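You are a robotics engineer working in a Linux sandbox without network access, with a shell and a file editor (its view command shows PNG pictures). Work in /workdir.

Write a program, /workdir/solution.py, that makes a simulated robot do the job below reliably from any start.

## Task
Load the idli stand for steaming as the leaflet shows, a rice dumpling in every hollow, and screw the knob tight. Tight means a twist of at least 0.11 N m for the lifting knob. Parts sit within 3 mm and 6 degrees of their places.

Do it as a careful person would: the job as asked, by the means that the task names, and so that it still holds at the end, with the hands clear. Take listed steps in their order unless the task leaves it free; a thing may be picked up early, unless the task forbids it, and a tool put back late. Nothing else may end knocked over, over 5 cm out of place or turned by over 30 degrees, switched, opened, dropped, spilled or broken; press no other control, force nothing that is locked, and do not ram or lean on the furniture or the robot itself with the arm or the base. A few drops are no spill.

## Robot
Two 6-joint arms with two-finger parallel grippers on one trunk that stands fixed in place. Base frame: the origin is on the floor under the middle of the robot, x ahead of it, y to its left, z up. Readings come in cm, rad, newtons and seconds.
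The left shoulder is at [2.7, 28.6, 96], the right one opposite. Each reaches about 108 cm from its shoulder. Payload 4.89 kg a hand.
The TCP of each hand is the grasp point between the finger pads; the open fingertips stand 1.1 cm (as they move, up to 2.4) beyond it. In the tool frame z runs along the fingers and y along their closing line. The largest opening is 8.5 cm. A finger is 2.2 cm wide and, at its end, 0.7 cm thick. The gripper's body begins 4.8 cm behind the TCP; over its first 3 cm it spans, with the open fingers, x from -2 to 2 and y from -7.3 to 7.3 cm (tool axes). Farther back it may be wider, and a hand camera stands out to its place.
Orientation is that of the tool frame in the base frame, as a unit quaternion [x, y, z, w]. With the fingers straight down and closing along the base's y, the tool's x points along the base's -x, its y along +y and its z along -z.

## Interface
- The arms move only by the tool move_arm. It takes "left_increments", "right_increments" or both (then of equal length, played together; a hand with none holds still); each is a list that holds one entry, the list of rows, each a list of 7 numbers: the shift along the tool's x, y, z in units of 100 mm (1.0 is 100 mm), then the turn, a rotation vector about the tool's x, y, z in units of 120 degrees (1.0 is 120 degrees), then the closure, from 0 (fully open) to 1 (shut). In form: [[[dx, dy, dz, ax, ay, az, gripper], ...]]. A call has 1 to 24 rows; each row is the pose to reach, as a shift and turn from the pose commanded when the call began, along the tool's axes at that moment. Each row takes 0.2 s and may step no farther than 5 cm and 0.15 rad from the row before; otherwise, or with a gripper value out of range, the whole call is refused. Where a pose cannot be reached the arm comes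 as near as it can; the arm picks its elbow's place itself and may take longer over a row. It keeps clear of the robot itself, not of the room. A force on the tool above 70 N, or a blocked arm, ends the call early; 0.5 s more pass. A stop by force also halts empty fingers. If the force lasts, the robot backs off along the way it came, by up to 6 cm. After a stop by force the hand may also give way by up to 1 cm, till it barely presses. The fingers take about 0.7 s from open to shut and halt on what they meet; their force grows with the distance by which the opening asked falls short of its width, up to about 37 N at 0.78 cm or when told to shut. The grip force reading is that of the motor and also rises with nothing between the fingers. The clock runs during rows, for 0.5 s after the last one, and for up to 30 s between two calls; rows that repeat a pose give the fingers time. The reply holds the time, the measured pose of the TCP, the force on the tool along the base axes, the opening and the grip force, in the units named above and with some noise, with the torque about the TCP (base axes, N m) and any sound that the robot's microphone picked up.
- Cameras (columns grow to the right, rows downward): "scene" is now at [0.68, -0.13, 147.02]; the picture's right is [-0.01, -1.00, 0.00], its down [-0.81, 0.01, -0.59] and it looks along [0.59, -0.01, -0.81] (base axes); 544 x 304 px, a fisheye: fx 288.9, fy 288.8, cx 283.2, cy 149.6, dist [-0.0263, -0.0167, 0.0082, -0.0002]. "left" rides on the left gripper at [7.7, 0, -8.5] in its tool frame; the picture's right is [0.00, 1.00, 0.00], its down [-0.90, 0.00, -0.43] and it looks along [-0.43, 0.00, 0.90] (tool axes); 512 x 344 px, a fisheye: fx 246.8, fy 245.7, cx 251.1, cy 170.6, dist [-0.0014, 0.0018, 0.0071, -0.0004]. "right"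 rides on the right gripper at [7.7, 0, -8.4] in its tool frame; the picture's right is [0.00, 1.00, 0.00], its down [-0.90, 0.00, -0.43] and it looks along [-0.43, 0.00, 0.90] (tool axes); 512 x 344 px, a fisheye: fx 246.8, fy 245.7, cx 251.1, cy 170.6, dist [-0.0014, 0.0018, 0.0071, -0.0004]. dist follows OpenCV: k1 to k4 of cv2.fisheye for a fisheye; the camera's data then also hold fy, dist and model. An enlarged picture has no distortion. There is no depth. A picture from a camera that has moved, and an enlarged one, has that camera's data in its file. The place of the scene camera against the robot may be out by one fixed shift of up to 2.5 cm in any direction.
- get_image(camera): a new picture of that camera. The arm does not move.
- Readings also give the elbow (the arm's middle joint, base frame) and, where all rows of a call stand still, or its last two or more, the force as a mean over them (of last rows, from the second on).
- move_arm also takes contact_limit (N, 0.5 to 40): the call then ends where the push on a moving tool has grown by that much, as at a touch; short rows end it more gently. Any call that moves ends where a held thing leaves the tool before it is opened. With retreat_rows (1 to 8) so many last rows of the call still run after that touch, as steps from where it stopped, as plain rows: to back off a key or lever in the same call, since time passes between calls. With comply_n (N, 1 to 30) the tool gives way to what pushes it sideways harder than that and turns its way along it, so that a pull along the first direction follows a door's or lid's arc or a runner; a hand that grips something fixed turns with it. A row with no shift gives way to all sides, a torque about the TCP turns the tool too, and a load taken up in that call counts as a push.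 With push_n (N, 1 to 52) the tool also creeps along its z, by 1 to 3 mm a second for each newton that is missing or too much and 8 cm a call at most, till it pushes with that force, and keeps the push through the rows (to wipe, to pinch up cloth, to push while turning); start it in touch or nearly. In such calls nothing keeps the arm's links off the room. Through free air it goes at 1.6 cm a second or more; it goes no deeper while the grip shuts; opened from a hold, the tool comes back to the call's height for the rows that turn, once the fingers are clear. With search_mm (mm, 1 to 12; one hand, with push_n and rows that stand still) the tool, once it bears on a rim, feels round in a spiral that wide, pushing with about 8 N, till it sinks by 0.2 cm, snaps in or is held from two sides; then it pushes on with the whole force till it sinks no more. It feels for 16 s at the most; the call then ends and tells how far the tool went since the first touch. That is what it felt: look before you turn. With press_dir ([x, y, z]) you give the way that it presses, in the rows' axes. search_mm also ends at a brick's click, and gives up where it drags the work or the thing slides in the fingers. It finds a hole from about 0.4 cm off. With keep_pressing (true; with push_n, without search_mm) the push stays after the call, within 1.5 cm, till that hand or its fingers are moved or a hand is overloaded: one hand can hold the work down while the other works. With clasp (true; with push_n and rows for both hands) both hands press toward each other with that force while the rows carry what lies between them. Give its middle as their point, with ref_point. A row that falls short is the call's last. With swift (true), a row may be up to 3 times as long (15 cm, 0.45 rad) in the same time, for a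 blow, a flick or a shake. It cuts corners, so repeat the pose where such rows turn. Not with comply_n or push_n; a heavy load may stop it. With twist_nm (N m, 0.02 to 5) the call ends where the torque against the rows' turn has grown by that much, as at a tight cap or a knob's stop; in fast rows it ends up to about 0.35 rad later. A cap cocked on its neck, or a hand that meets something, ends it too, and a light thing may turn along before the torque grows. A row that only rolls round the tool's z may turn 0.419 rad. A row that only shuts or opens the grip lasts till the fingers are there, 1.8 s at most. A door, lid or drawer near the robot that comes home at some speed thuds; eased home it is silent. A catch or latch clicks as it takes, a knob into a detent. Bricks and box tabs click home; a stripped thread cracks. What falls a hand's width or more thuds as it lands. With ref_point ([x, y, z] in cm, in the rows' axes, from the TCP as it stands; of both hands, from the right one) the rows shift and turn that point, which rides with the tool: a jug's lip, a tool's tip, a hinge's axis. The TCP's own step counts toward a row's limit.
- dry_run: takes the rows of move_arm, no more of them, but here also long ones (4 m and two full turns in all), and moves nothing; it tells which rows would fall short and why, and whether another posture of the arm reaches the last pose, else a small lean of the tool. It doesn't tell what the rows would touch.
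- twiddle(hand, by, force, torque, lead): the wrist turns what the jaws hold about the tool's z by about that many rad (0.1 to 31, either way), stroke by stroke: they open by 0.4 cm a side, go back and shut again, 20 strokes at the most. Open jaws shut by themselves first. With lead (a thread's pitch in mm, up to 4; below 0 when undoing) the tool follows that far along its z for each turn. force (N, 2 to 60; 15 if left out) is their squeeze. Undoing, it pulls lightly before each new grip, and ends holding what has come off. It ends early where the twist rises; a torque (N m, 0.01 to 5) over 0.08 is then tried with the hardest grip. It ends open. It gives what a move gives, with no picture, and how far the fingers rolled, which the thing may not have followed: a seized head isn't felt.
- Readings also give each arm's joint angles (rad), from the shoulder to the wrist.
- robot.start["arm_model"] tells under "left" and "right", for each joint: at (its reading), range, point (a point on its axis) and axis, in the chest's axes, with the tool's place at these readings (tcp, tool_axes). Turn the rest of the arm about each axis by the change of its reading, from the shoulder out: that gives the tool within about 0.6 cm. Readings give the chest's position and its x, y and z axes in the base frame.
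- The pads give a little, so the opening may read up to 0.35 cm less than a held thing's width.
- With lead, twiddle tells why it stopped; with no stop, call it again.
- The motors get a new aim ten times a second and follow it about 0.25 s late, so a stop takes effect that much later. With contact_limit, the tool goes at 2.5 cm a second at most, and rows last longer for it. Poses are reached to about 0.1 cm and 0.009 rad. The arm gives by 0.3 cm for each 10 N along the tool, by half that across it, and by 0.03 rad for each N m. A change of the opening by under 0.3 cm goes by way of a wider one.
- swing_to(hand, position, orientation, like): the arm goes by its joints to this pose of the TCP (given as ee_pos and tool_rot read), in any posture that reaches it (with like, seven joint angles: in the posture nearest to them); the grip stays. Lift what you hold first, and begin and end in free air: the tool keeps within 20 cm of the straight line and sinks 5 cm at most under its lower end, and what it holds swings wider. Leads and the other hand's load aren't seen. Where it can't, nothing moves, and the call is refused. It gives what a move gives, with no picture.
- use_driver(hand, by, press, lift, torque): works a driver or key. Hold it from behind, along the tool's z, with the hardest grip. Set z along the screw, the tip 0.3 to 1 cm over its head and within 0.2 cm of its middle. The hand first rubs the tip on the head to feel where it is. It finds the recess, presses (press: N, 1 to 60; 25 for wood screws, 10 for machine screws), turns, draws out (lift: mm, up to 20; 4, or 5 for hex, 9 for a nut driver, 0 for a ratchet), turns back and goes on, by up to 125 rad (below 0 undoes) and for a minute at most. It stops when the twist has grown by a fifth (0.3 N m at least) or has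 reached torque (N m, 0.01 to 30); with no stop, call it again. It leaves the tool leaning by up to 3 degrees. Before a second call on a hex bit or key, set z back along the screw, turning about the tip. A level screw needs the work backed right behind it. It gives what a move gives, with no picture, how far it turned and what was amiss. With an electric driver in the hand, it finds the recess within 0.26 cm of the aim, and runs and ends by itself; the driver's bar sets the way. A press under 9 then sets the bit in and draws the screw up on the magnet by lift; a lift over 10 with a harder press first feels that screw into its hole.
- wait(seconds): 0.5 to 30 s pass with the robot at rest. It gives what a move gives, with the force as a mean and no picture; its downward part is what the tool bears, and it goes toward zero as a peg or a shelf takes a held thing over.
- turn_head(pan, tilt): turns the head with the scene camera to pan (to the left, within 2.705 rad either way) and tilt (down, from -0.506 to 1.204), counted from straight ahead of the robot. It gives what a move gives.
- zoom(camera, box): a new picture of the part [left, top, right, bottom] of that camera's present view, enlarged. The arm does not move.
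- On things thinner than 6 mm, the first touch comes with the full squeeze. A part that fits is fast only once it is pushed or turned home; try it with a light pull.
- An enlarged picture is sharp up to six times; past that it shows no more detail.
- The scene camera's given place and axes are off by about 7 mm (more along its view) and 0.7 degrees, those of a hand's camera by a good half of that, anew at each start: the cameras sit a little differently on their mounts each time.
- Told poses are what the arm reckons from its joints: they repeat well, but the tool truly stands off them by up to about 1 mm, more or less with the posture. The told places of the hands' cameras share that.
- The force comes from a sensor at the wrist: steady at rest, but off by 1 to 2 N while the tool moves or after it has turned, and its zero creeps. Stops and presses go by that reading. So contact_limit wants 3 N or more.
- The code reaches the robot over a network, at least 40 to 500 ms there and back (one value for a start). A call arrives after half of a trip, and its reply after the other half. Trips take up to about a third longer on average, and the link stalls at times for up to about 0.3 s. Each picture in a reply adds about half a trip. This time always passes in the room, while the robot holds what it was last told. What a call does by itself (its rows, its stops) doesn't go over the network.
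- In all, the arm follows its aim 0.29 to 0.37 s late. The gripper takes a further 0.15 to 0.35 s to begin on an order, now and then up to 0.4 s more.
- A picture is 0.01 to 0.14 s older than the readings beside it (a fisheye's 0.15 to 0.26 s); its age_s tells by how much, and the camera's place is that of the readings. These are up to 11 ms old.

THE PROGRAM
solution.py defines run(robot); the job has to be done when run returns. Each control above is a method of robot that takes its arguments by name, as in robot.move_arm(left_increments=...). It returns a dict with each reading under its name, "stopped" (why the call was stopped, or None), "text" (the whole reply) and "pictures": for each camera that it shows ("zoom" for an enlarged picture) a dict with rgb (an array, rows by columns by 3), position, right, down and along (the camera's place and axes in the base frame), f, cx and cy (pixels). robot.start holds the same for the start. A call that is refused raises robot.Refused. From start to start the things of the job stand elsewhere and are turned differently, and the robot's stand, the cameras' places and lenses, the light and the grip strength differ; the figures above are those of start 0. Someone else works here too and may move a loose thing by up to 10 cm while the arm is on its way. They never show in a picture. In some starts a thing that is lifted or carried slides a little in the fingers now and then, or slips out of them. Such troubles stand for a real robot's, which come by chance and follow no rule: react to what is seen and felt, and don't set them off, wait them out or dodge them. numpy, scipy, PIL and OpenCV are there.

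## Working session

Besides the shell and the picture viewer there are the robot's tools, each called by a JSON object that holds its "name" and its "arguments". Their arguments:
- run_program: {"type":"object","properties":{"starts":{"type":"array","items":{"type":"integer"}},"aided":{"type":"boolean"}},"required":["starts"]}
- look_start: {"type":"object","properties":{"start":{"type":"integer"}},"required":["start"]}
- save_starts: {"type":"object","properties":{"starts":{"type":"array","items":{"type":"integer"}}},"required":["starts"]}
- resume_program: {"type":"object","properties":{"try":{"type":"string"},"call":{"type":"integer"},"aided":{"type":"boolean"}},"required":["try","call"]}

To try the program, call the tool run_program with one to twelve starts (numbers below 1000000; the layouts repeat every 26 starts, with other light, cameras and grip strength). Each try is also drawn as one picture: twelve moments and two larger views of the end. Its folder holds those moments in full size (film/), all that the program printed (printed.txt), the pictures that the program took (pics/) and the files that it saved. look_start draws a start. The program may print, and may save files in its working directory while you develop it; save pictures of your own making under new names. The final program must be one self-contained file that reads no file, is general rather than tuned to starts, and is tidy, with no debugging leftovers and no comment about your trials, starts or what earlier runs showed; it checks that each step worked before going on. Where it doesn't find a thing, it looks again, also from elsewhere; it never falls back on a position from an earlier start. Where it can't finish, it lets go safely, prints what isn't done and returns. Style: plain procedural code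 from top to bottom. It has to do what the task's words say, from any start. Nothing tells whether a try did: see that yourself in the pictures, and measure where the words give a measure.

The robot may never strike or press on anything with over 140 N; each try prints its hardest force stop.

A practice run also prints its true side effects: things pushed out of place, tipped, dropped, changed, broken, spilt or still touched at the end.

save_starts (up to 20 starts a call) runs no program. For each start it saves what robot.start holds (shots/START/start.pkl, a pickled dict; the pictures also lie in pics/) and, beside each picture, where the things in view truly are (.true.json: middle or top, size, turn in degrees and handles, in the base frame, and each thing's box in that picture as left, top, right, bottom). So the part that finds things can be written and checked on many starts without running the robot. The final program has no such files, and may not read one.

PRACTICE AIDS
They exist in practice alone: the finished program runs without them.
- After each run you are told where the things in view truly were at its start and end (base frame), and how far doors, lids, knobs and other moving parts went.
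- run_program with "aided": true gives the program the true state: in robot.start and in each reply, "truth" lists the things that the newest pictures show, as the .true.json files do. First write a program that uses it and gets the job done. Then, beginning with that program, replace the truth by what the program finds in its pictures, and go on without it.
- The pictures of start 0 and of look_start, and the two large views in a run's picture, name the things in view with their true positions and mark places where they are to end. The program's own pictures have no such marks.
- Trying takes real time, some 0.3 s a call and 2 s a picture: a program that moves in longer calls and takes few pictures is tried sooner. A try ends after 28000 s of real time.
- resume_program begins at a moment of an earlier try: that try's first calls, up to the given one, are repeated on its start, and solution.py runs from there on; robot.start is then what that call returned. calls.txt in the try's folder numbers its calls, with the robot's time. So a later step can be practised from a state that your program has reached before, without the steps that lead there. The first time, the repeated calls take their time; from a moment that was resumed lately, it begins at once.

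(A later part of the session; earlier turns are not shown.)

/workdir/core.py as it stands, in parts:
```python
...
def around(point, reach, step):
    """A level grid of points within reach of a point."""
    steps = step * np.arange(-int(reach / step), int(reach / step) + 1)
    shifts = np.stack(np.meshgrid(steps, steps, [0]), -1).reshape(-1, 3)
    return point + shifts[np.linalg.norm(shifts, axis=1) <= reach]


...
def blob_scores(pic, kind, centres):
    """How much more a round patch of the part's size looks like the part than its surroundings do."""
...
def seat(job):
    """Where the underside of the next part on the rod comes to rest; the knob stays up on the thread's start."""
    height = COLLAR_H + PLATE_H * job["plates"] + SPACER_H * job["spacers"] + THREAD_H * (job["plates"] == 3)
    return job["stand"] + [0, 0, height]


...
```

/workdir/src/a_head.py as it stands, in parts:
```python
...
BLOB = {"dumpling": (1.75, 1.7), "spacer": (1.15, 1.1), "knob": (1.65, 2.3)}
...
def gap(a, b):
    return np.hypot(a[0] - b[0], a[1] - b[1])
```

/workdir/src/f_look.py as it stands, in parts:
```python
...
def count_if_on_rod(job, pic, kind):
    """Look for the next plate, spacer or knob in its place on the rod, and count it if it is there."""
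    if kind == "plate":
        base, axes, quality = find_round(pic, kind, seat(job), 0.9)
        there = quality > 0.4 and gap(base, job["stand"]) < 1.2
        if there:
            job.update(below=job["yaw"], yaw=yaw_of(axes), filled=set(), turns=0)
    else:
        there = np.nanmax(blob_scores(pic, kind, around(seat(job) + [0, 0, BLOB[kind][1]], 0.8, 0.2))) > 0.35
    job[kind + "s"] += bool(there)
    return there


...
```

```bash
cd /workdir && cat src/c_see.py src/d_find.py
```

```text
# ---------------------------------------------------------------- pictures and outlines

def prepared(raw, tool):
    """A picture with its told camera data and the tool's axes at that time."""
    logs = np.log(raw["rgb"].astype(np.float32) + 8)
    return {"told": (np.array(raw["position"]), np.array([raw["right"], raw["down"], raw["along"]]).T),
            "tool": tool, "rgb": raw["rgb"].astype(np.float32), "dist": raw.get("dist"),
            "focal": np.array([raw["f"], raw.get("fy", raw["f"])]), "centre": np.array([raw["cx"], raw["cy"]]),
            "colour": np.dstack([logs[..., 0] - logs[..., 1], logs[..., 1] - logs[..., 2], logs[..., 1]])}


def mounted(pic, mount):
    """The picture with the camera's shift and turn on its mount put right."""
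    position, axes = pic["told"]
    pic["position"] = position + pic["tool"] @ mount[:3]
    pic["axes"] = Rotation.from_rotvec(pic["tool"] @ mount[3:]).as_matrix() @ axes
    return pic


def project(pic, points):
    local = (points - pic["position"]) @ pic["axes"]
    aside = np.hypot(local[..., 0], local[..., 1]) + 1e-9
    angle = np.minimum(np.arctan2(aside, local[..., 2]), 1.5)
    if pic["dist"] is None:
        bent = np.tan(angle)
    else:
        bent = angle * np.polyval([*pic["dist"][::-1], 1], angle ** 2)
    return local[..., :2] * (bent / aside)[..., None] * pic["focal"] + pic["centre"]


def sample(pic, layer, points):
    """The values of a layer of the picture where the points appear; nan outside it."""
    pixels = project(pic, points).astype(np.float32).reshape(-1, 2)
    padded = np.pad(pixels, ((0, -len(pixels) % 512), (0, 0))).reshape(-1, 512, 2)
    values = cv2.remap(pic[layer], padded, None, cv2.INTER_LINEAR, borderValue=[np.nan] * 4)
    return values.reshape(padded.size // 2, -1)[:len(pixels)].reshape(points.shape[:-1] + pic[layer].shape[2:])


def round_ways(pic, centres, count):
    """Directions all round the line of sight to each centre."""
    sight = unit(centres - pic["position"])[..., None, :]
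    across = unit(np.cross(sight, [0, 0, 1]))
    angles = np.linspace(0, 2 * np.pi, count, endpoint=False)[:, None]
    return np.cos(angles) * across + np.sin(angles) * np.cross(across, sight)


def outline(pic, kind, base, axes):
    """Points on the edges that a part shows, and the ways out across them, square to the line of sight."""
    if kind == "dumpling":
        centre = base + [0, 0, BALL_H]
        ways = round_ways(pic, centre, 32)
        return centre + BALL_R * ways, ways
    eye, points, tangents = (pic["position"] - base) @ axes, [], []
    for x, y, radius, near, far, count in CIRCLES[kind]:
        out = bearing(np.linspace(0, 2 * np.pi, count, endpoint=False))
        circle = [x, y, 0] + radius * out
        circle[:, 2] = np.where(np.sum(out * (eye - circle), 1) > 0, near, far)
        points.append(circle)
        tangents.append(np.cross([0, 0, 1], out))
    points, tangents = np.concatenate(points), np.concatenate(tangents)
    return base + points @ axes.T, unit(np.cross(points - eye, tangents)) @ axes.T


def edge_offsets(pic, points, ways, reach):
    """For each point, how far along its way the strongest edge lies, and how strong it is."""
    steps = np.linspace(-reach, reach, 33)
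    lines = points[:, None] + steps[:, None] * ways[:, None]
    values = np.sqrt(sample(pic, "rgb", lines))
    slope = np.nan_to_num(np.linalg.norm(values[:, 4:] - values[:, :-4], axis=2))
    peak = np.argmax(slope, 1)
    top = np.maximum(slope - 0.7 * slope.max(1, keepdims=True), 0) * (np.abs(np.arange(29) - peak[:, None]) <= 3)
    return top @ steps[2:-2] / (top.sum(1) + 1e-9), slope.max(1)


def solve(design, offsets, weights, tolerance, stiffness=1e-3):
    """Least squares that disregards offsets far from the fit; also gives each one's agreement, 0 to 1."""
    agree = np.ones(len(offsets))
    for width in tolerance * np.array([4, 3, 2, 1.5, 1, 1, 1]):
        weighted = design * (weights * agree)[:, None]
        change = np.linalg.solve(weighted.T @ design + stiffness * np.eye(design.shape[1]), weighted.T @ offsets)
        agree = 1 / (1 + ((offsets - design @ change) / width) ** 2) ** 2
    return change, agree


def fit(pic, kind, base, axes, freedoms, reaches=(0.8, 0.45, 0.3, 0.3)):
    """Move a part till its edges lie on those of the picture, and tell what share of them does.

    Each freedom is a row [shift, turn about the base]; the longer the row, the more readily it is used.
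    """
    for reach in reaches:
        points, ways = outline(pic, kind, base, axes)
        offsets, strengths = edge_offsets(pic, points, ways, reach)
        weights = np.minimum(strengths / 1.2, 1)
        design = np.hstack([ways, np.cross(points - base, ways)]) @ freedoms.T
        change, agree = solve(np.column_stack([design, np.full(len(ways), 0.2)]), offsets, weights,
                              0.03 + reach / 5, 0.1)
        twist = change[:-1] @ freedoms
        base, axes = base + twist[:3], Rotation.from_rotvec(twist[3:]).as_matrix() @ axes
    return base, axes, np.mean(agree * (strengths > 0.35))


def fit_mount(pics, base):
    """The camera's shift and turn on its mount and the foot's place that agree best with all the pictures."""
    mount = np.zeros(6)
    for reach in (1.6, 0.9, 0.5, 0.4, 0.4):
        design, offsets, strengths = [], [], []
        for pic in pics:
            points, ways = outline(mounted(pic, mount), "foot", base, np.eye(3))
            levers = np.cross(points - pic["position"], ways) / 40
            design.append(np.column_stack([-ways @ pic["tool"], -levers @ pic["tool"], ways[:, :2], np.ones(len(ways))]))
            offset, strength = edge_offsets(pic, points, ways, reach)
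            offsets.append(offset)
            strengths.append(strength)
        weights = np.minimum(np.concatenate(strengths) / 1.5, 1)
        change, agree = solve(np.vstack(design), np.concatenate(offsets), weights, 0.03 + reach / 5, 0.003)
        mount, base = mount + change[:6] / [1, 1, 1, 40, 40, 40], base + [*change[6:8], 0]
    return mount, base, (agree * (weights > 0.25)).reshape(len(pics), -1).mean(1).min()


def turned(yaw):
    return Rotation.from_rotvec([0, 0, yaw]).as_matrix()


def yaw_of(axes):
    return np.arctan2(axes[1, 0] - axes[0, 1], axes[0, 0] + axes[1, 1])


def hollows_of(base, axes, height=FACE_H):
    return base + (HOLLOW_OUT * bearing(THIRD * np.arange(3)) + [0, 0, height]) @ axes.T


def hollows_yaw(pic, base):
    """The turn of a level plate at which its hollows are most darkly rimmed."""
    yaws = np.arange(0, THIRD, 2 * DEG)
    centres = np.array([hollows_of(base, turned(yaw)) for yaw in yaws])[:, :, None]
    out = bearing(np.linspace(0, 2 * np.pi, 24, endpoint=False))
    inner, outer = [sample(pic, "colour", centres + (HOLLOW_R + step) * out)[..., 2] for step in (-0.25, 0.25)]
    return yaws[np.argmax(np.nan_to_num(np.clip(outer - inner, -0.04, 0.12)).sum((1, 2)))]


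def plate_pose(pic, base):
    """The place, axes and quality of a level plate that lies near base."""
    base = fit(pic, "rim", base, np.eye(3), SLIDE)[0]
    return fit(pic, "plate", base, turned(hollows_yaw(pic, base)), SLIDE_AND_TURN, (0.45, 0.3, 0.3))
# ---------------------------------------------------------------- finding things on the table

def ramp(values, low, high):
    return np.clip((values - low) / (high - low), 0, 1)


def table_grid(height, step=CELL):
    xs, ys = np.arange(*AREA_X, step), np.arange(*AREA_Y, step)
    return np.stack(np.meshgrid(xs, ys, [TABLE + height], indexing="ij"), -1)[:, :, 0]


def table_colour(pics):
    """The colour of the red table top in this camera's pictures."""
    colours = np.concatenate([sample(pic, "colour", table_grid(0, 1.0)).reshape(-1, 3) for pic in pics])
    return np.median(colours[colours[:, 0] > np.nanmedian(colours[:, 0])], 0)


def toned(pic, table):
    """Add layers that tell from 0 to 1 how much each pixel looks like steel or like one of the small parts."""
    red, green, light = np.moveaxis(pic["colour"] - table, -1, 0)
    pale = -red / 0.49
    yellow = green + 0.17 * pale
    pic["steel"] = ramp(pale, 0.45, 0.85) * ramp(light, -0.3, 0.1)
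    pic["dumpling"] = ramp(pale, 0.45, 0.75) * ramp(light, 0.0, 0.4) * (0.4 + 0.6 * ramp(yellow, 0.01, 0.06))
    pic["spacer"] = ramp(yellow, 0.12, 0.35) * ramp(light, -1.3, -0.8)
    pic["knob"] = ramp(pale, 0.4, 0.7) * (1 - ramp(light, 0.0, 0.3))
    pic["redness"], pic["yellow"] = red + light, yellow
    pic["thing"] = np.maximum(ramp(pale, 0.35, 0.7), pic["spacer"])
    return pic


def covered(pics, layer, points):
    """The least value that the pictures show for the points: bare table in any one view clears a point."""
    return np.nan_to_num(np.fmin.reduce([sample(pic, layer, points) for pic in pics]))


def peaks(scores, points, apart, least, count):
    """The best points, at least so far apart, each with its score."""
    found, scores = [], scores.copy()
    while len(found) < count and scores.size and scores.max() > least:
        best = np.unravel_index(np.argmax(scores), scores.shape)
        found.append((points[best].copy(), scores[best]))
        scores[np.linalg.norm(points[..., :2] - points[best][:2], axis=-1) < apart] = -1
    return found


def around(point, reach, step):
    """A level grid of points within reach of a point."""
    steps = step * np.arange(-int(reach / step), int(reach / step) + 1)
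    shifts = np.stack(np.meshgrid(steps, steps, [0]), -1).reshape(-1, 3)
    return point + shifts[np.linalg.norm(shifts, axis=1) <= reach]


def find_round(pic, kind, base, reach):
    """The place, axes and quality of the plate or the stand's foot that fits best within reach of base."""
    radius, height = (PLATE_R, FACE_H) if kind == "plate" else (FOOT_R, FOOT_H)
    bases, out = around(base, reach, 0.3), bearing(np.linspace(0, 2 * np.pi, 40, endpoint=False))
    inner, outer = [np.sqrt(sample(pic, "rgb", bases[:, None] + [0, 0, height] + (radius + step) * out))
                    for step in (-0.3, 0.3)]
    scores = np.nan_to_num(np.minimum(np.linalg.norm(outer - inner, axis=2), 2)).mean(1)
    poses = [plate_pose(pic, at) if kind == "plate" else fit(pic, kind, at, np.eye(3), SLIDE)
             for at, _ in peaks(scores, bases, 1.2, -0.5, 4)]
    return max(poses, key=lambda pose: pose[2])


def hollow_scores(pic, base, axes):
    """For each hollow of a plate, how cream-coloured and round its content looks; a dumpling gives over 1."""
    scores = []
    for nest in hollows_of(base, axes, NEST_H):
        found, _, quality = fit(pic, "dumpling", nest, np.eye(3), SLIDE, (0.45, 0.3))
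        centre = found + [0, 0, BALL_H]
        patch = centre + BALL_R * np.multiply.outer([0.4, 0.6, 0.8], round_ways(pic, centre, 24))
        scores.append(10 * np.percentile(np.nan_to_num(sample(pic, "yellow", patch)), 80) + quality)
    return np.array(scores)


def shape_scores(steel, outside):
    """How well steel fills a shape and ends at its border; outside gives the distance out of the shape."""
    distance = outside(*np.meshgrid(*[np.arange(-24, 24.01, CELL)] * 2, indexing="ij"))
    inner, outer = (distance < -0.2) & (distance > -2.5), (distance > 0.2) & (distance < 1.6)
    return cv2.filter2D(steel, -1, inner / inner.sum() - outer / outer.sum(), borderType=cv2.BORDER_CONSTANT)


def find_discs(pics, radius, height, count, free=None):
    grid = table_grid(height)
    scores = shape_scores(covered(pics, "steel", grid), lambda x, y: np.hypot(x, y) - radius)
    return peaks(scores if free is None else scores * free(grid), grid, 1.7 * radius, 0.55, count)


def find_box(pics, half_depth, half_width, height):
    grid = table_grid(height)
    steel, found = covered(pics, "steel", grid), []
    for turn in np.arange(-18, 19, 3) * DEG:
        scores = shape_scores(steel, lambda x, y: outside_box(x, y, [0, 0, turn, half_depth, half_width]))
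        found += [(score, [*at[:2], turn, half_depth, half_width]) for at, score in peaks(scores, grid, 1, 0.45, 1)]
    return max(found)[1] if found else None


def find_wall(pics):
    """The y of the table's right edge, which the wall stands close behind."""
    grid = table_grid(0)
    bare = np.mean(1 - covered(pics, "thing", grid)[grid[:, 0, 0] < 105], 0) > 0.5
    runs = np.convolve(bare, np.ones(8), "valid") == 8
    return grid[0, np.argmax(runs), 1]


def blob_scores(pic, kind, centres):
    """How much more a round patch of the part's size looks like the part than its surroundings do."""
    ways, radius = round_ways(pic, centres, 14), BLOB[kind][0]
    core, inner, outer = [centres[:, None] + share * radius * ways for share in (0.4, 0.85, 1.25)]
    if kind == "knob":
        darker = ramp(sample(pic, "redness", outer) - sample(pic, "redness", inner), 0.05, 0.4)
        return darker.mean(1) * (sample(pic, "thing", core).mean(1) + sample(pic, kind, inner).mean(1)) / 2
    core, inner, outer = [sample(pic, kind, ring).mean(1) for ring in (core, inner, outer)]
    return (core + 2 * inner) / 3 - outer


def on_support(job, points):
    """The points set down on the table, or on the tray's floor where they are over it."""
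    points = points.copy()
    points[..., 2] = TABLE
    if job["tray"] is not None:
        points[..., 2] += TRAY_FLOOR * (outside_box(points[..., 0], points[..., 1], job["tray"]) < -0.5)
    return points


def find_small(pics, kind, bases, count):
    """The likeliest of these places for so many small parts of a kind."""
    bases = bases[covered(pics, "thing", bases + [0, 0, BLOB[kind][1]]) > 0.2]
    if not (len(bases) and count):
        return []
    by_place = {}
    for pic in pics:
        scores = blob_scores(pic, kind, bases + [0, 0, BLOB[kind][1]])
        by_place.setdefault(tuple(pic["position"].round()), []).append(scores)
    scores = np.array([np.fmax.reduce(part) for part in by_place.values()])
    mean = np.nansum(scores, 0) / np.maximum(np.isfinite(scores).sum(0), 1)
    scores = np.nan_to_num(np.fmax.reduce(scores) + 2 * mean) / 3
    return [base for base, _ in peaks(scores, bases, 1.9 * BLOB[kind][0] + 0.2, 0.2, count)]
```

```bash
cd /workdir && cat src/e_plan.py dev_trace.py dig.py logs.py build.py
```

```text
# ---------------------------------------------------------------- planning

def next_part(job):
    """The leaflet's order: a plate, its three dumplings, then a spacer, or the knob on the third plate."""
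    if job["plates"] == job["spacers"]:
        return "plate"
    if len(job["filled"]) < 3:
        return "dumpling"
    if job["plates"] < 3:
        return "spacer"
    return None if job["knobs"] else "knob"


def used(job, kind):
    """How many parts of a kind are on the stand."""
    return 3 * max(job["plates"] - 1, 0) + len(job["filled"]) if kind == "dumpling" else job[kind + "s"]


def seat(job):
    """Where the underside of the next part on the rod comes to rest; the knob stays up on the thread's start."""
    height = COLLAR_H + PLATE_H * job["plates"] + SPACER_H * job["spacers"] + THREAD_H * (job["plates"] == 3)
    return job["stand"] + [0, 0, height]


def top_plate(job):
    return job["stand"] + [0, 0, COLLAR_H + TIER * (job["plates"] - 1)]


def part_posts(kind, base):
    shapes = {"dumpling": [(0, BALL_H, BALL_R)], "spacer": [(HUB_R, SPACER_H, 0)], "knob": [(KNOB_R, KNOB_H, 0)],
              "plate": [(PLATE_R, 1.5, 0), (HUB_R, PLATE_H, 0)], "foot": [(FOOT_R, FOOT_H, 0), (ROD_R, ROD_H, 0)]}
    return [[base[0], base[1], radius, base[2] + top, rounding] for radius, top, rounding in shapes[kind]]


def obstacles(job, without=None):
    """Everything on the table that is round, as posts, but for one loose thing, the stand or the knob on it."""
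    posts = [post for thing in job["things"] if thing is not without
             for post in part_posts(thing["kind"], thing["base"])]
    if without != "stand":
        posts += part_posts("foot", job["stand"])
    if job["knobs"] and without != "knob":
        posts += part_posts("knob", seat(job))
    if job["plates"] and without != "stand":
        posts += part_posts("plate", top_plate(job) - [0, 0, 1.2])[:1]
        for nest in hollows_of(top_plate(job), turned(job["yaw"]), NEST_H)[sorted(job["filled"])]:
            posts += part_posts("dumpling", nest)
    return posts


def opening_for(kind):
    return GRIP[kind][2] + 2 * PLAY


def grip_poses(kind, base, headings, leans):
    return poses_at(base + [0, 0, GRIP[kind][1]], GRIP[kind][0], headings, leans)


def grip_scores(job, hand, kind, poses, rise, posts):
    """How well the open hand can go down to each grip from a height and shut; over 0 if it can."""
    spare = np.minimum(posture(hand, poses)[0], posture(hand, raised(poses, rise))[0])
    scores = np.full(len(poses), -9.0)
    reached = np.flatnonzero(spare > 0.3)
    if len(reached):
        poses, balls = poses[reached], hand_balls(opening_for(kind))
        room = np.min([clearance(job, hand, raised(poses, height), balls, posts) for height in (0, 2, 5, 8, rise)]
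                      + [clearance(job, hand, poses, hand_balls(GRIP[kind][2]), posts) + 0.2], 0)
        scores[reached] = np.where(room > 0.05, 1 + np.minimum(room, 0.7), room - 0.05) - 0.1 / spare[reached]
    return scores


def rate_grips(job, hand, kind, base, rise, leans, posts):
    """Grips on a part for each lean and heading, with their scores; those that strain the arm least are preferred."""
    poses = grip_poses(kind, base, straight_heading(hand, base) + HEADINGS, leans)
    scores = grip_scores(job, hand, kind, poses, rise, posts).reshape(len(leans), -1)
    dislike = 0.02 * np.arange(len(leans)) + np.maximum(leans - 38 * DEG, 0)
    return poses.reshape(len(leans), -1, 5), scores - 0.12 * np.abs(HEADINGS) - dislike[:, None]


def rise_over_rod(kind, base):
    """How far over its place a part must be for it and the fingertips to clear the rod."""
    return TABLE + ROD_H + 1.3 - base[2]


def plan_transfer(job, hand, kind, thing, target, turn=None):
    """The best grip at a thing and at its target, at one lean, with its score (over 0: it can be done).

    With turn, the heading is to change by that much, give or take thirds of a circle.
    """
    leans = np.array(LEANS[kind]) * DEG
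    picks, pick_scores = rate_grips(job, hand, kind, thing["base"], HOVER, leans, obstacles(job, thing))
    puts, put_scores = rate_grips(job, hand, kind, target, rise_over_rod(kind, target), leans, obstacles(job, thing))
    a, b = pick_scores[:, :, None], put_scores[:, None]
    scores = 0.8 * np.minimum(a, b) + 0.1 * (a + b)
    if turn is not None:
        left = np.abs(wrap(turn - puts[:, None, :, 3] + picks[:, :, None, 3], THIRD))
        scores = scores * np.where(scores > 0, np.where(left < 2.1 * DEG, 1, 0.4 - 0.3 * left), 1)
    lean, pick, put = np.unravel_index(np.argmax(scores), scores.shape)
    return scores[lean, pick, put], picks[lean, pick], puts[lean, put]


def load_balls(kind, lean):
    """The part in the hand as balls in the tool frame."""
    balls = {"dumpling": [[0, 0, BALL_H, BALL_R]], "spacer": [[0, 0, 1.0, 1.3]], "knob": [[0, 0, 1.8, 1.9]]}.get(kind)
    if balls is None:
        spokes = bearing(np.arange(24) * 15 * DEG)
        balls = [[*(share * (PLATE_R - 0.7) * out + [0, 0, 0.8]), 0.9] for out in spokes for share in (0.5, 1)]
    balls = np.array(balls, float)
    balls[:, :3] = GRIP[kind][0] + (balls[:, :3] - [0, 0, GRIP[kind][1]]) @ axes_of(np.array([0, 0, 0, 0, lean]))
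    return balls


def plan_way(job, hand, start, goal, balls, posts):
    """A clear way between two poses. By choice it is low at the lower end and level for some way at the higher one."""
    low, high = sorted([start, goal], key=lambda pose: pose[2])
    corner = high + (low - high) * min(20 / (gap(low, high) + 1e-6), 1)
    corner[2] = high[2]
    bends = np.array([corner, (corner + high) / 2][::1 if low is start else -1])
    needed = min(1.5, *clearance(job, hand, np.array([start, goal]), balls, posts)) - 0.1
    chance = np.random.default_rng(0)
    for spread in np.linspace(0, 1, 600):
        way = bends + spread * (chance.normal(size=(2, 5)) * [12, 12, 7, 0.4, 0.15] + [-8, 0, 3, 0, 0])
        path = along_path([start, *way, goal], 1.5)
        if (way[:, 2].min() >= low[2] and way[:, 0].min() > 40 and posture(hand, path)[0].min() > 0
                and clearance(job, hand, path, balls, posts).min() > needed):
            return [*way, goal]
    raise RuntimeError(f"there is no clear way for the {hand} hand")


def stand_spot(job):
    """The nearest free spot where both arms reach the stand and one can turn the knob; its own place if that will do."""
    spots = np.vstack([job["stand"], table_grid(0, 0.5).reshape(-1, 3)])
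    left, right = [np.hypot(*(spots - shoulder(hand))[:, :2].T) for hand in ("left", "right")]
    strain = np.maximum(left - 100, 0) + np.maximum(right - 92, 0)
    margin = np.min([104.5 - left, 96 - right, UPRIGHT_REACH - np.minimum(left, right), spots[:, 0] - 68], 0)
    if margin[0] > -0.6:
        return spots[0]
    room, shift = distances(job, spots, obstacles(job, "stand")), np.hypot(*(spots - job["stand"])[:, :2].T)
    cost = shift + 3 * np.maximum(shift - 4.3, 0) + 1.5 * strain + 3 * np.maximum(PLATE_R + 2.2 - room, 0)
    return spots[np.argmin(np.where((margin > 0) & (room > PLATE_R + 0.3), cost, np.inf))]
import pickle,sys,builtins,traceback
TR=open('trace.txt','w')
def print(*a):
    builtins.print(*a,file=TR);TR.flush()
    if a and str(a[0]).startswith(('Not','Looking','The hands')): builtins.print(*a)
LOG=[];TRUTH=[[]]
def _fmt(v):
    if isinstance(v,np.ndarray):
        if v.shape==(5,): return '[%.1f %.1f %.2f h%.0f l%.0f]'%(*v[:3],*(v[3:]/DEG))
        if v.shape==(3,3): return '(yaw %.1f tilt %.1f)'%(yaw_of(v)/DEG,np.arccos(min(v[2,2],1))/DEG)
        return str(np.round(v,2))
    if isinstance(v,(float,np.floating)): return '%.2f'%v
    if isinstance(v,dict) and 'told' in v: return ''
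    if isinstance(v,dict): return _fmt(v['base']) if 'base' in v else ''
    if isinstance(v,(tuple,list)): return ' '.join(filter(None,map(_fmt,v)))[:160]
    if callable(v): return ''
    return str(v).replace('the force on the tool changed by as much as was asked; the commanded pose now l','contact|').split('|')[0][:130]
JOB=[None]
def _trace(name,only=None):
    if name not in globals(): return
    f=globals()[name]
    def g(*a,**k):
        if isinstance(a[0],dict) and 'robot' in a[0]: JOB[0]=a[0]
        r=f(*a,**k)
        if only is None or only(r): print('%6.1f #%d'%(JOB[0]['now']['time'],ROBOT[0].n),name,*(['q%.2f'%QUAL[0]] if name in('measure','check_stand','count_if_on_rod') else []),_fmt([x for x in a if not isinstance(x,list)]),'->',_fmt(r))
        return r
    globals()[name]=g
for n in 'take_stock measure check_stand take_hold lower choose fit_mount count_if_on_rod hollow_scores find_round set_down turn_plate shift_stand mean_twist'.split(): _trace(n)
for n in ('send',): _trace(n,lambda r:r)
_fit=fit
def fit(*a,**k):
    r=_fit(*a,**k);QUAL[0]=r[2];return r
QUAL=[0]
ROBOT=[None]
class Spy:
    def __init__(s,r): s.r=r;s.n=0;s.start=r.start;s.Refused=r.Refused
    def __getattr__(s,name):
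        f=getattr(s.r,name)
        def g(**k):
            r=f(**k);s.n+=1
            if name=='twiddle': print('   twiddle',r['stopped'],r.get('fingers rolled'),r[k['hand']+'_ee_pos'],r[k['hand']+'_ft_torque'],r[k['hand']+'_wrist_force'])
            if r.get('sound') or 'sound' in r['text']: print('   SOUND',[l for l in r['text'].split('\n') if 'sound' in l])
            if name in('get_image','zoom'):
                j=JOB[0];p={a:b for a,b in list(r['pictures'].values())[0].items() if a!='rgb'}
                fr=sys._getframe(2);fr=fr.f_back if fr.f_code.co_name=='view' else fr;T=r.get('truth') or []
                LOG.append(dict(tag=fr.f_code.co_name,n=s.n,cam=k['camera'],pic=p,truth=T,
                    now={a:b for a,b in j['now'].items() if a not in('pictures','text','truth','arm_model')},
                    job=pickle.loads(pickle.dumps({a:b for a,b in j.items() if a not in('robot','now')}))))
                if j['held'] and name=='get_image' and k['camera']==j['hand']:
                    h=k['camera'];P=np.array(j['now'][h+'_ee_pos']);A=tool_axes(j,h);kd=j['held']
                    c=[t for t in T if kd in t['name']]
                    if c:
                        t=min(c,key=lambda t:np.linalg.norm(np.array(t['centre'])-P))
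                        nom=P+A@GRIP[kd][0]+[0,0,dict(plate=1.4,spacer=.95,knob=1.75,dumpling=1.68,foot=7.55)[kd]-GRIP[kd][1]]
                        d=np.array(t['centre'])-nom;hd=pose_of(j,h)[3]
                        print('      held %s: ahead %.2f side %.2f up %.2f tilt %d yaw %d w %.2f'%(kd,d@bearing(hd),d@bearing(hd+np.pi/2),d[2],t['tilt'],t['yaw']-hd/DEG,j['now'][h+'_grip_width']))
                st=[t for t in T if t['name']=='stand foot']
                if st and j['plates'] and name=='get_image':
                    c=np.array(st[0]['centre']);on=[t for t in T if gap(t['centre'],c)<8 and t['centre'][2]>top_plate(j)[2] and t is not st[0]]
                    if on and not j['held']: print('      true:',c[:2],*['| %s r%.1f z%.1f y%d t%d'%(t['name'].split()[1][:2],gap(t['centre'],c),t['centre'][2],t['yaw']-90 if 'plate' in t['name'] else np.degrees(np.arctan2(*(np.array(t['centre'])-c)[1::-1])),t['tilt']) for t in on])
            return r
        return g
_run=run
def run(robot):
    ROBOT[0]=Spy(robot)
    _ls=load_stand
    def ls(job):
        JOB[0]=job
        return _ls(job)
    globals()['load_stand']=ls
    try: _run(ROBOT[0])
    except Exception: builtins.print(traceback.format_exc()[-600:]);print(traceback.format_exc())
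    finally:
        pickle.dump(LOG,open('log.pkl','wb'))
import sys,re,glob
for d in sys.argv[1:]:
    print('==',d)
    L=open(d+'/trace.txt').read().split('\n');prev=''
    for l in L:
        show=False
        m=re.search(r'held (\w+): ahead (\S+) side (\S+) up (\S+) tilt (\d+)',l)
        if m: show=max(abs(float(m[i])) for i in (2,3,4))>0.27 or int(m[5])>3
        elif re.search(r' lower .*-> (\S+)$',l): show=abs(float(l.split()[-1]))>0.25
        elif ' send ' in l: show='contact' not in l and 'sank' not in l
        elif 'true:' in l or 'choose' in l and not l.endswith('None'): show=False
        elif re.search(r'None$|False$|SOUND|twiddle|Not |take_stock|Error|File',l): show=True
        if show: print(l[:170])
import pickle,glob,os,json,numpy as np
from PIL import Image
import core
from core import *
def entries(d):
    L=pickle.load(open(d+'/log.pkl','rb'))
    F=[f for f in sorted(glob.glob(d+'/pics/*.png')) if not os.path.basename(f).startswith('000')]
    assert len(F)==len(L),(d,len(F),len(L))
    for e,f in zip(L,F):
        e['file']=f;e['job']['now']=e['now']
    return L
def pic_of(e,mount=None):
    j=e['job'];h=e['cam']
    raw=dict(e['pic'],rgb=np.array(Image.open(e['file']).convert('RGB')))
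    p=mounted(prepared(raw,tool_axes(j,h)),j['mount'][h] if mount is None else mount)
    return toned(p,j['table'][h]) if h in j['table'] else p
def foot(e):
    s=[t for t in e['truth'] if t['name']=='stand foot'];return s[0] if s else None
def on_stand(e,kind):
    s=foot(e)
    return sorted([t for t in e['truth'] if kind in t['name'] and s and gap(t['centre'],s['centre'])<(1 if kind!='dumpling' else 6)],key=lambda t:t['centre'][2])
import sys,glob
parts=[open(f).read().strip('\n') for f in sorted(glob.glob('src/*.py'))]
parts+=[open(f).read().strip('\n') for f in sys.argv[1:]]
open('solution.py','w').write('\n\n\n'.join(parts)+'\n')
open('core.py','w').write('\n\n\n'.join(parts[:len(parts)-len(sys.argv[1:])])+'\n')
```

```bash
cd /workdir && python3 - <<'E'
import re
p='src/f_look.py';s=open(p).read()
s=s.replace("there = quality > 0.4 and gap(base, job[\"stand\"]) < 1.2","there = quality > 0.34 and gap(base, job[\"stand\"]) < 1.2")
s=s.replace("""        there = np.nanmax(blob_scores(pic, kind, around(seat(job) + [0, 0, BLOB[kind][1]], 0.8, 0.2))) > 0.35
""","""        scores = blob_scores(pic, kind, around(seat(job) + [0, 0, BLOB[kind][1]], 0.8, 0.2))
        there = np.nan_to_num(scores).max() > (0.58 if kind == "knob" else 0.18)
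""")
open(p,'w').write(s)
E
python3 build.py dev_trace.py && python3 -c "import solution" ; rm -f trace.txt
```

```text
(no output)
```

{"name": "run_program", "arguments": {"starts": [0,1,4,6], "aided": true}}

```text
start 0: the program ran to its end; ended at 1440 s after 728 calls; force stops 0; side effects: none; picture: runs/019_start0/film.png
truly, at the start (base frame, cm): stand foot middle [78.2, -12.8, 81.5], turned 0.0 degrees; idli plate middle [76.3, 6.4, 75.4], turned -96.0 degrees; rice dumpling middle [68.5, -7.2, 75.7], turned -178.0 degrees; rice dumpling middle [87.9, -57.2, 75.7], turned -89.0 degrees; rice dumpling middle [91.3, -43.6, 75.7], turned -179.0 degrees; brass spacer middle [90.1, -15.9, 74.9], turned -62.0 degrees; idli plate middle [76.8, 31.4, 75.4], turned 23.0 degrees; rice dumpling middle [96.3, -23.0, 75.7], turned 149.0 degrees; rice dumpling middle [82.4, -46.0, 76.1], turned 20.0 degrees; rice dumpling middle [66.4, -49.2, 75.7], turned 100.0 degrees; brass spacer middle [82.8, -26.2, 74.9], turned 144.0 degrees; idli plate middle [95.5, 1.0, 75.4], turned -87.0 degrees; rice dumpling middle [71.6, -41.6, 76.1], turned -178.0 degrees; rice dumpling middle [104.9, -47.5, 75.7], turned 132.0 degrees; rice dumpling middle [77.5, -57.3, 75.7], turned -102.0 degrees; lifting knob middle [101.5, -32.6, 75.7], turned -138.0 degrees
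truly, at the end (base frame, cm): stand foot middle [77.8, -12.4, 81.5], turned -155.0 degrees; idli plate middle [77.8, -12.4, 77.0], turned 98.0 degrees; rice dumpling middle [76.2, -16.7, 77.6], turned -54.0 degrees; rice dumpling middle [82.1, -12.0, 87.0], turned 149.0 degrees; rice dumpling middle [76.2, -16.5, 82.3], turned 52.0 degrees; brass spacer middle [77.8, -12.5, 79.3], turned 157.0 degrees; idli plate middle [77.8, -12.5, 86.4], turned -142.0 degrees; rice dumpling middle [74.9, -9.0, 77.6], turned 27.0 degrees; rice dumpling middle [74.9, -9.1, 82.3], turned -80.0 degrees; idli plate middle [77.8, -12.4, 81.7], turned 99.0 degrees; rice dumpling middle [76.1, -16.5, 87.0], turned 4.0 degrees; rice dumpling middle [75.1, -9.1, 87.0], turned 164.0 degrees; lifting knob middle [77.8, -12.4, 89.5], turned 39.0 degrees
Looking again, as the plate slipped out of the fingers.
Looking again, as the knob did not come tight.
Looking again, as the knob did not come tight.
Looking again, as the knob did not come tight.
Looking again, as the knob did not come tight.
Looking again, as the knob did not come tight.
Looking again, as the knob did not come tight.
Looking again, as the knob did not come tight.
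Not done, as the knob did not come tight. The knob is not tight. Parts not on the stand: none.

start 1: the program ran to its end; ended at 1329 s after 577 calls; force stops 0; side effects: none; picture: runs/019_start1/film.png
truly, at the start (base frame, cm): stand foot middle [90.1, -11.4, 81.5], turned -90.0 degrees; idli plate middle [70.1, -0.1, 75.4], turned -91.0 degrees; rice dumpling middle [63.4, -31.2, 75.7], turned 147.0 degrees; rice dumpling middle [95.8, -53.6, 75.7], turned 122.0 degrees; rice dumpling middle [73.2, -22.1, 75.7], turned 103.0 degrees; brass spacer middle [106.5, -47.0, 74.9], turned 129.0 degrees; idli plate middle [70.9, 18.3, 75.4], turned 88.0 degrees; rice dumpling middle [88.7, -44.7, 75.7], turned -94.0 degrees; rice dumpling middle [73.2, -29.4, 75.7], turned -102.0 degrees; rice dumpling middle [89.4, -30.0, 75.7], turned -151.0 degrees; brass spacer middle [61.5, -59.4, 74.9], turned 158.0 degrees; idli plate middle [88.8, 13.6, 75.4], turned -87.0 degrees; rice dumpling middle [82.4, -62.6, 75.7], turned 72.0 degrees; rice dumpling middle [86.6, -22.4, 75.7], turned 42.0 degrees; rice dumpling middle [94.3, -23.9, 75.7], turned -103.0 degrees; lifting knob middle [75.7, -63.2, 75.7], turned 41.0 degrees
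truly, at the end (base frame, cm): stand foot middle [87.1, -10.3, 81.5], turned -96.0 degrees; idli plate middle [87.1, -10.3, 77.0], turned -98.0 degrees; rice dumpling middle [82.6, -9.5, 82.3], turned 156.0 degrees; rice dumpling middle [88.6, -14.3, 87.0], turned 118.0 degrees; rice dumpling middle [82.7, -9.7, 77.6], turned 107.0 degrees; idli plate middle [87.1, -10.3, 86.4], turned 21.0 degrees; rice dumpling middle [89.8, -6.9, 87.0], turned -85.0 degrees; rice dumpling middle [88.6, -14.3, 82.3], turned -58.0 degrees; rice dumpling middle [89.8, -6.9, 82.3], turned -110.0 degrees; idli plate middle [87.1, -10.3, 81.7], turned -99.0 degrees; rice dumpling middle [82.8, -9.7, 87.0], turned 106.0 degrees; rice dumpling middle [89.8, -6.7, 77.6], turned -46.0 degrees; rice dumpling middle [88.7, -14.3, 77.6], turned -63.0 degrees; lifting knob middle [87.1, -10.3, 89.5], turned 30.0 degrees
Looking again, as the dumpling is not seen in its hollow.
Looking again, as the dumpling is not seen in its hollow.
Looking again, as the fingers did not get hold of the knob.
Looking again, as the knob did not come tight.
Looking again, as no dumpling was found where a hand can take it.
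Looking again, as no dumpling was found where a hand can take it.
Looking again, as no dumpling was found where a hand can take it.
Looking again, as no dumpling was found where a hand can take it.
Looking again, as no dumpling was found where a hand can take it.
Looking again, as no dumpling was found where a hand can take it.
Not done, as no dumpling was found where a hand can take it. The knob is not tight. Parts not on the stand: 1 dumpling.

start 4: the program ran to its end; ended at 1202 s after 625 calls; force stops 0; side effects: none; picture: runs/019_start4/film.png
truly, at the start (base frame, cm): stand foot middle [80.9, -6.5, 81.5], turned -88.0 degrees; idli plate middle [71.8, 9.7, 75.4], turned -90.0 degrees; rice dumpling middle [69.8, -3.1, 75.7], turned 122.0 degrees; rice dumpling middle [69.9, -10.7, 75.7], turned 3.0 degrees; rice dumpling middle [69.0, -19.7, 75.7], turned -102.0 degrees; brass spacer middle [82.3, -16.5, 74.9], turned -77.0 degrees; idli plate middle [68.3, 33.6, 75.4], turned 123.0 degrees; rice dumpling middle [62.5, -9.8, 75.7], turned -67.0 degrees; rice dumpling middle [64.1, -34.9, 75.7], turned -67.0 degrees; rice dumpling middle [64.3, -50.3, 75.7], turned 81.0 degrees; brass spacer middle [97.0, -37.1, 74.9], turned -171.0 degrees; idli plate middle [89.6, 25.2, 75.4], turned 87.0 degrees; rice dumpling middle [95.9, 0.6, 75.7], turned 160.0 degrees; rice dumpling middle [77.6, -52.6, 75.7], turned -63.0 degrees; rice dumpling middle [91.9, -40.6, 75.7], turned 30.0 degrees; lifting knob middle [91.3, -14.4, 75.7], turned -104.0 degrees
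truly, at the end (base frame, cm): stand foot middle [80.6, -6.3, 81.5], turned 149.0 degrees; idli plate middle [80.6, -6.3, 77.0], turned 144.0 degrees; rice dumpling middle [76.2, -6.0, 77.6], turned 32.0 degrees; rice dumpling middle [82.5, -10.5, 77.6], turned 170.0 degrees; rice dumpling middle [82.6, -10.4, 82.3], turned 173.0 degrees; brass spacer middle [80.7, -6.3, 79.3], turned 84.0 degrees; idli plate middle [80.7, -6.2, 86.4], turned 25.0 degrees; rice dumpling middle [76.4, -5.9, 82.3], turned -158.0 degrees; rice dumpling middle [83.3, -2.6, 82.3], turned -172.0 degrees; rice dumpling middle [83.3, -2.6, 87.0], turned 3.0 degrees; idli plate middle [80.7, -6.3, 81.7], turned -96.0 degrees; rice dumpling middle [83.3, -2.7, 77.6], turned 40.0 degrees; rice dumpling middle [76.3, -5.8, 87.0], turned 178.0 degrees; rice dumpling middle [82.7, -10.3, 87.0], turned -68.0 degrees; lifting knob middle [80.6, -6.3, 89.5], turned 20.0 degrees
Looking again, as the knob did not come tight.
Looking again, as the knob did not come tight.
Looking again, as the knob did not come tight.
Looking again, as the knob did not come tight.
Looking again, as the knob did not come tight.
Looking again, as the knob did not come tight.
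Looking again, as no dumpling was found where a hand can take it.
Not done, as no dumpling was found where a hand can take it. The knob is not tight. Parts not on the stand: 1 dumpling.

start 6: the program ran to its end; ended at 1372 s after 706 calls; force stops 0; side effects: none; picture: runs/019_start6/film.png
truly, at the start (base frame, cm): stand foot middle [81.0, -4.5, 81.5], turned -91.0 degrees; idli plate middle [72.4, 14.4, 75.4], turned -101.0 degrees; rice dumpling middle [76.8, -44.7, 76.1], turned -80.0 degrees; rice dumpling middle [68.6, -17.2, 75.7], turned 94.0 degrees; rice dumpling middle [86.7, -18.6, 75.7], turned -152.0 degrees; brass spacer middle [74.7, -15.9, 74.9], turned 91.0 degrees; idli plate middle [70.4, 38.0, 75.4], turned 63.0 degrees; rice dumpling middle [70.5, -44.4, 76.1], turned 156.0 degrees; rice dumpling middle [91.3, -34.9, 75.7], turned -120.0 degrees; rice dumpling middle [69.5, -54.1, 75.7], turned -94.0 degrees; brass spacer middle [92.4, -2.4, 74.9], turned 133.0 degrees; idli plate middle [101.9, 26.6, 75.4], turned 2.0 degrees; rice dumpling middle [92.1, -9.6, 75.7], turned -23.0 degrees; rice dumpling middle [61.9, -37.3, 75.7], turned 64.0 degrees; rice dumpling middle [97.6, -36.4, 75.7], turned -97.0 degrees; lifting knob middle [83.2, -55.0, 75.7], turned 111.0 degrees
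truly, at the end (base frame, cm): stand foot middle [80.2, -4.5, 81.5], turned 135.0 degrees; idli plate middle [80.2, -4.5, 77.0], turned 115.0 degrees; rice dumpling middle [79.6, -8.9, 87.0], turned -113.0 degrees; rice dumpling middle [84.2, -2.6, 77.6], turned -30.0 degrees; rice dumpling middle [76.5, -1.9, 77.6], turned 100.0 degrees; brass spacer middle [80.1, -4.5, 84.0], turned -35.0 degrees; idli plate middle [80.1, -4.5, 86.4], turned -127.0 degrees; rice dumpling middle [76.5, -2.0, 87.0], turned 127.0 degrees; rice dumpling middle [79.8, -8.8, 82.3], turned 135.0 degrees; rice dumpling middle [84.1, -2.8, 87.0], turned 174.0 degrees; brass spacer middle [80.2, -4.5, 79.3], turned -19.0 degrees; idli plate middle [80.2, -4.5, 81.7], turned -127.0 degrees; rice dumpling middle [79.8, -9.0, 77.6], turned -178.0 degrees; rice dumpling middle [76.6, -2.0, 82.3], turned 164.0 degrees; lifting knob middle [80.2, -4.5, 89.5], turned -21.0 degrees
Looking again, as the knob did not come tight.
Looking again, as the knob did not come tight.
Looking again, as the knob did not come tight.
Looking again, as the knob did not come tight.
Looking again, as the knob did not come tight.
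Looking again, as the knob did not come tight.
Looking again, as the knob did not come tight.
Not done, as the knob did not come tight. The knob is not tight. Parts not on the stand: none.
```

```bash
cd /workdir && grep -n -A60 -m1 twiddle runs/019_start0/trace.txt | cut -c1-220
```

```text
207:   twiddle None 13.998 [78.2, -12.78, 92.3] [0.27, 0.04, 0.04] [0.0, -1.6, -1.3]
208-   twiddle None 13.998 [78.2, -12.77, 92.14] [-0.12, 0.01, -0.01] [0.1, 0.8, 0.4]
209-   twiddle the twist at the wrist rose to the torque asked for 9.268 [78.23, -12.74, 91.89] [0.01, 0.01, -0.01] [0.1, -0.1, 0.1]
210- 818.2 #321 mean_twist right -> -0.01
211- 831.8 #330 mean_twist right -> 0.07
212- 842.2 #338 mean_twist right -> 0.08
213- 843.9 #339 send right -> stopped in row 4 (right hand): the torque grew by the amount asked; the commanded pose is now the measured one
214- 851.4 #346 mean_twist right -> -0.06
215- 852.6 #347 send right -> stopped in row 3 (right hand): the torque grew by the amount asked; the commanded pose is now the measured one
216- 860.0 #354 mean_twist right -> -0.06
217-Looking again, as the knob did not come tight.
218-      true: [ 78.2 -12.8] | du r4.3 z87.0 y159 t0 | pl r0.0 z86.4 y-79 t0 | du r4.5 z87.0 y38 t0 | du r4.3 z87.0 y-76 t0 | kn r0.0 z89.5 y0 t0
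219- 866.5 #358 find_round plate [ 78.22 -12.66  85.  ] 11 -> [ 78.24 -12.66  85.  ] (yaw 41.1 tilt 0.0) 0.34
220- 866.5 #358 hollow_scores [ 78.21 -12.69  84.98] (yaw 40.7 tilt 0.0) -> [1.15 1.41 1.59]
221-      true: [ 78.2 -12.8] | du r4.3 z87.0 y159 t0 | pl r0.0 z86.4 y-79 t0 | du r4.5 z87.0 y38 t0 | du r4.3 z87.0 y-76 t0 | kn r0.0 z89.5 y0 t0
222- 869.9 #360 find_round plate [ 78.21 -12.69  85.  ] 11 -> [ 78.27 -12.59  85.  ] (yaw 41.0 tilt 0.0) 0.42
223- 869.9 #360 hollow_scores [ 78.19 -12.6   84.98] (yaw 41.9 tilt 0.0) -> [1.1  1.48 1.37]
224-      true: [ 78.2 -12.8] | du r4.3 z87.0 y159 t0 | pl r0.0 z86.4 y-79 t0 | du r4.5 z87.0 y38 t0 | du r4.3 z87.0 y-76 t0 | kn r0.0 z89.5 y0 t0
225- 875.2 #363 check_stand q0.52  -> [ 78.25 -12.68  85.  ] (yaw 40.8 tilt 2.1)
226-   twiddle the twist at the wrist rose to the torque asked for 0.0 [78.18, -12.76, 91.72] [0.01, 0.02, -0.01] [0.1, -0.1, -0.4]
227- 902.5 #374 mean_twist right -> -0.02
228- 906.2 #376 send right -> stopped in row 4 (right hand): the torque grew by the amount asked; the commanded pose is now the measured one
229- 913.6 #383 mean_twist right -> -0.04
230- 916.6 #384 send right -> stopped in row 6 (right hand): the torque grew by the amount asked; the commanded pose is now the measured one
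231- 924.1 #391 mean_twist right -> -0.05
232- 927.4 #392 send right -> stopped in row 7 (right hand): the torque grew by the amount asked; the commanded pose is now the measured one
233- 934.8 #399 mean_twist right -> -0.05
234- 936.3 #400 send right -> stopped in row 3 (right hand): the torque grew by the amount asked; the commanded pose is now the measured one
235- 943.6 #407 mean_twist right -> -0.05
236-Looking again, as the knob did not come tight.
237-      true: [ 78.2 -12.8] | du r4.4 z87.0 y129 t0 | pl r0.1 z86.4 y-109 t0 | du r4.5 z87.0 y11 t0 | du r4.2 z87.0 y-108 t0 | kn r0.0 z89.5 y0 t0
238- 950.3 #411 find_round plate [ 78.2  -12.65  85.  ] 11 -> [ 78.22 -12.58  85.  ] (yaw 10.9 tilt 0.0) 0.38
239- 950.3 #411 hollow_scores [ 78.19 -12.61  84.98] (yaw 10.4 tilt 0.0) -> [0.8  1.41 1.62]
240-      true: [ 78.2 -12.8] | du r4.4 z87.0 y129 t0 | pl r0.1 z86.4 y-109 t0 | du r4.5 z87.0 y11 t0 | du r4.2 z87.0 y-108 t0 | kn r0.0 z89.5 y0 t0
241- 953.7 #413 find_round plate [ 78.19 -12.61  85.  ] 11 -> [ 78.19 -12.49  85.  ] (yaw 11.4 tilt 0.0) 0.53
242- 953.7 #413 hollow_scores [ 78.14 -12.53  84.99] (yaw 11.6 tilt 0.0) -> [1.37 1.58 1.5 ]
243-      true: [ 78.2 -12.8] | du r4.4 z87.0 y129 t0 | pl r0.1 z86.4 y-109 t0 | du r4.5 z87.0 y11 t0 | du r4.2 z87.0 y-108 t0 | kn r0.0 z89.5 y0 t0
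244- 959.0 #416 check_stand q0.52  -> [ 78.19 -12.58  85.02] (yaw 10.7 tilt 2.3)
245-   twiddle the twist at the wrist rose to the torque asked for 0.0 [78.25, -12.61, 91.72] [-0.02, -0.07, -0.01] [-0.4, 0.2, -0.6]
246- 985.9 #427 mean_twist right -> -0.01
247- 989.0 #429 send right -> stopped in row 3 (right hand): the torque grew by the amount asked; the commanded pose is now the measured one
248- 996.4 #436 mean_twist right -> -0.08
249- 998.4 #437 send right -> stopped in row 5 (right hand): the torque grew by the amount asked; the commanded pose is now the measured one
250-1005.7 #444 mean_twist right -> -0.12
251-1007.0 #445 send right -> stopped in row 3 (right hand): the torque grew by the amount asked; the commanded pose is now the measured one
252-1014.3 #452 mean_twist right -> -0.04
253-1017.3 #453 send right -> stopped in row 6 (right hand): the torque grew by the amount asked; the commanded pose is now the measured one
254-1024.7 #460 mean_twist right -> -0.04
255-Looking again, as the knob did not come tight.
256-      true: [ 78.1 -12.7] | du r4.4 z87.0 y105 t0 | pl r0.1 z86.4 y-133 t0 | du r4.4 z87.0 y-13 t0 | du r4.3 z87.0 y-132 t0 | kn r0.0 z89.5 y0 t0
257-1031.0 #464 find_round plate [ 78.16 -12.57  85.  ] 11 -> [ 78.09 -12.51  85.  ] (yaw 107.1 tilt 0.0) 0.40
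258-1031.0 #464 hollow_scores [ 78.09 -12.53  84.99] (yaw -13.4 tilt 0.0) -> [1.3  1.46 1.66]
259-      true: [ 78.1 -12.7] | du r4.4 z87.0 y105 t0 | pl r0.1 z86.4 y-133 t0 | du r4.4 z87.0 y-13 t0 | du r4.3 z87.0 y-132 t0 | kn r0.0 z89.5 y0 t0
260-1034.4 #466 find_round plate [ 78.09 -12.53  85.  ] 11 -> [ 78.1  -12.44  85.  ] (yaw 107.4 tilt 0.0) 0.45
261-1034.4 #466 hollow_scores [ 78.05 -12.46  85.  ] (yaw -12.2 tilt 0.0) -> [1.49 1.41 1.52]
262-      true: [ 78.1 -12.7] | du r4.4 z87.0 y105 t0 | pl r0.1 z86.4 y-133 t0 | du r4.4 z87.0 y-13 t0 | du r4.3 z87.0 y-132 t0 | kn r0.0 z89.5 y0 t0
263-1039.6 #469 check_stand q0.49  -> [ 78.12 -12.53  85.04] (yaw -13.4 tilt 2.5)
264-   twiddle the twist at the wrist rose to the torque asked for 0.0 [78.09, -12.57, 91.71] [-0.03, -0.03, -0.01] [-0.2, 0.1, -0.3]
265-1066.8 #480 mean_twist right -> -0.02
266-1070.3 #482 send right -> stopped in row 3 (right hand): the torque grew by the amount asked; the commanded pose is now the measured one
267-1077.8 #489 mean_twist right -> -0.08
```

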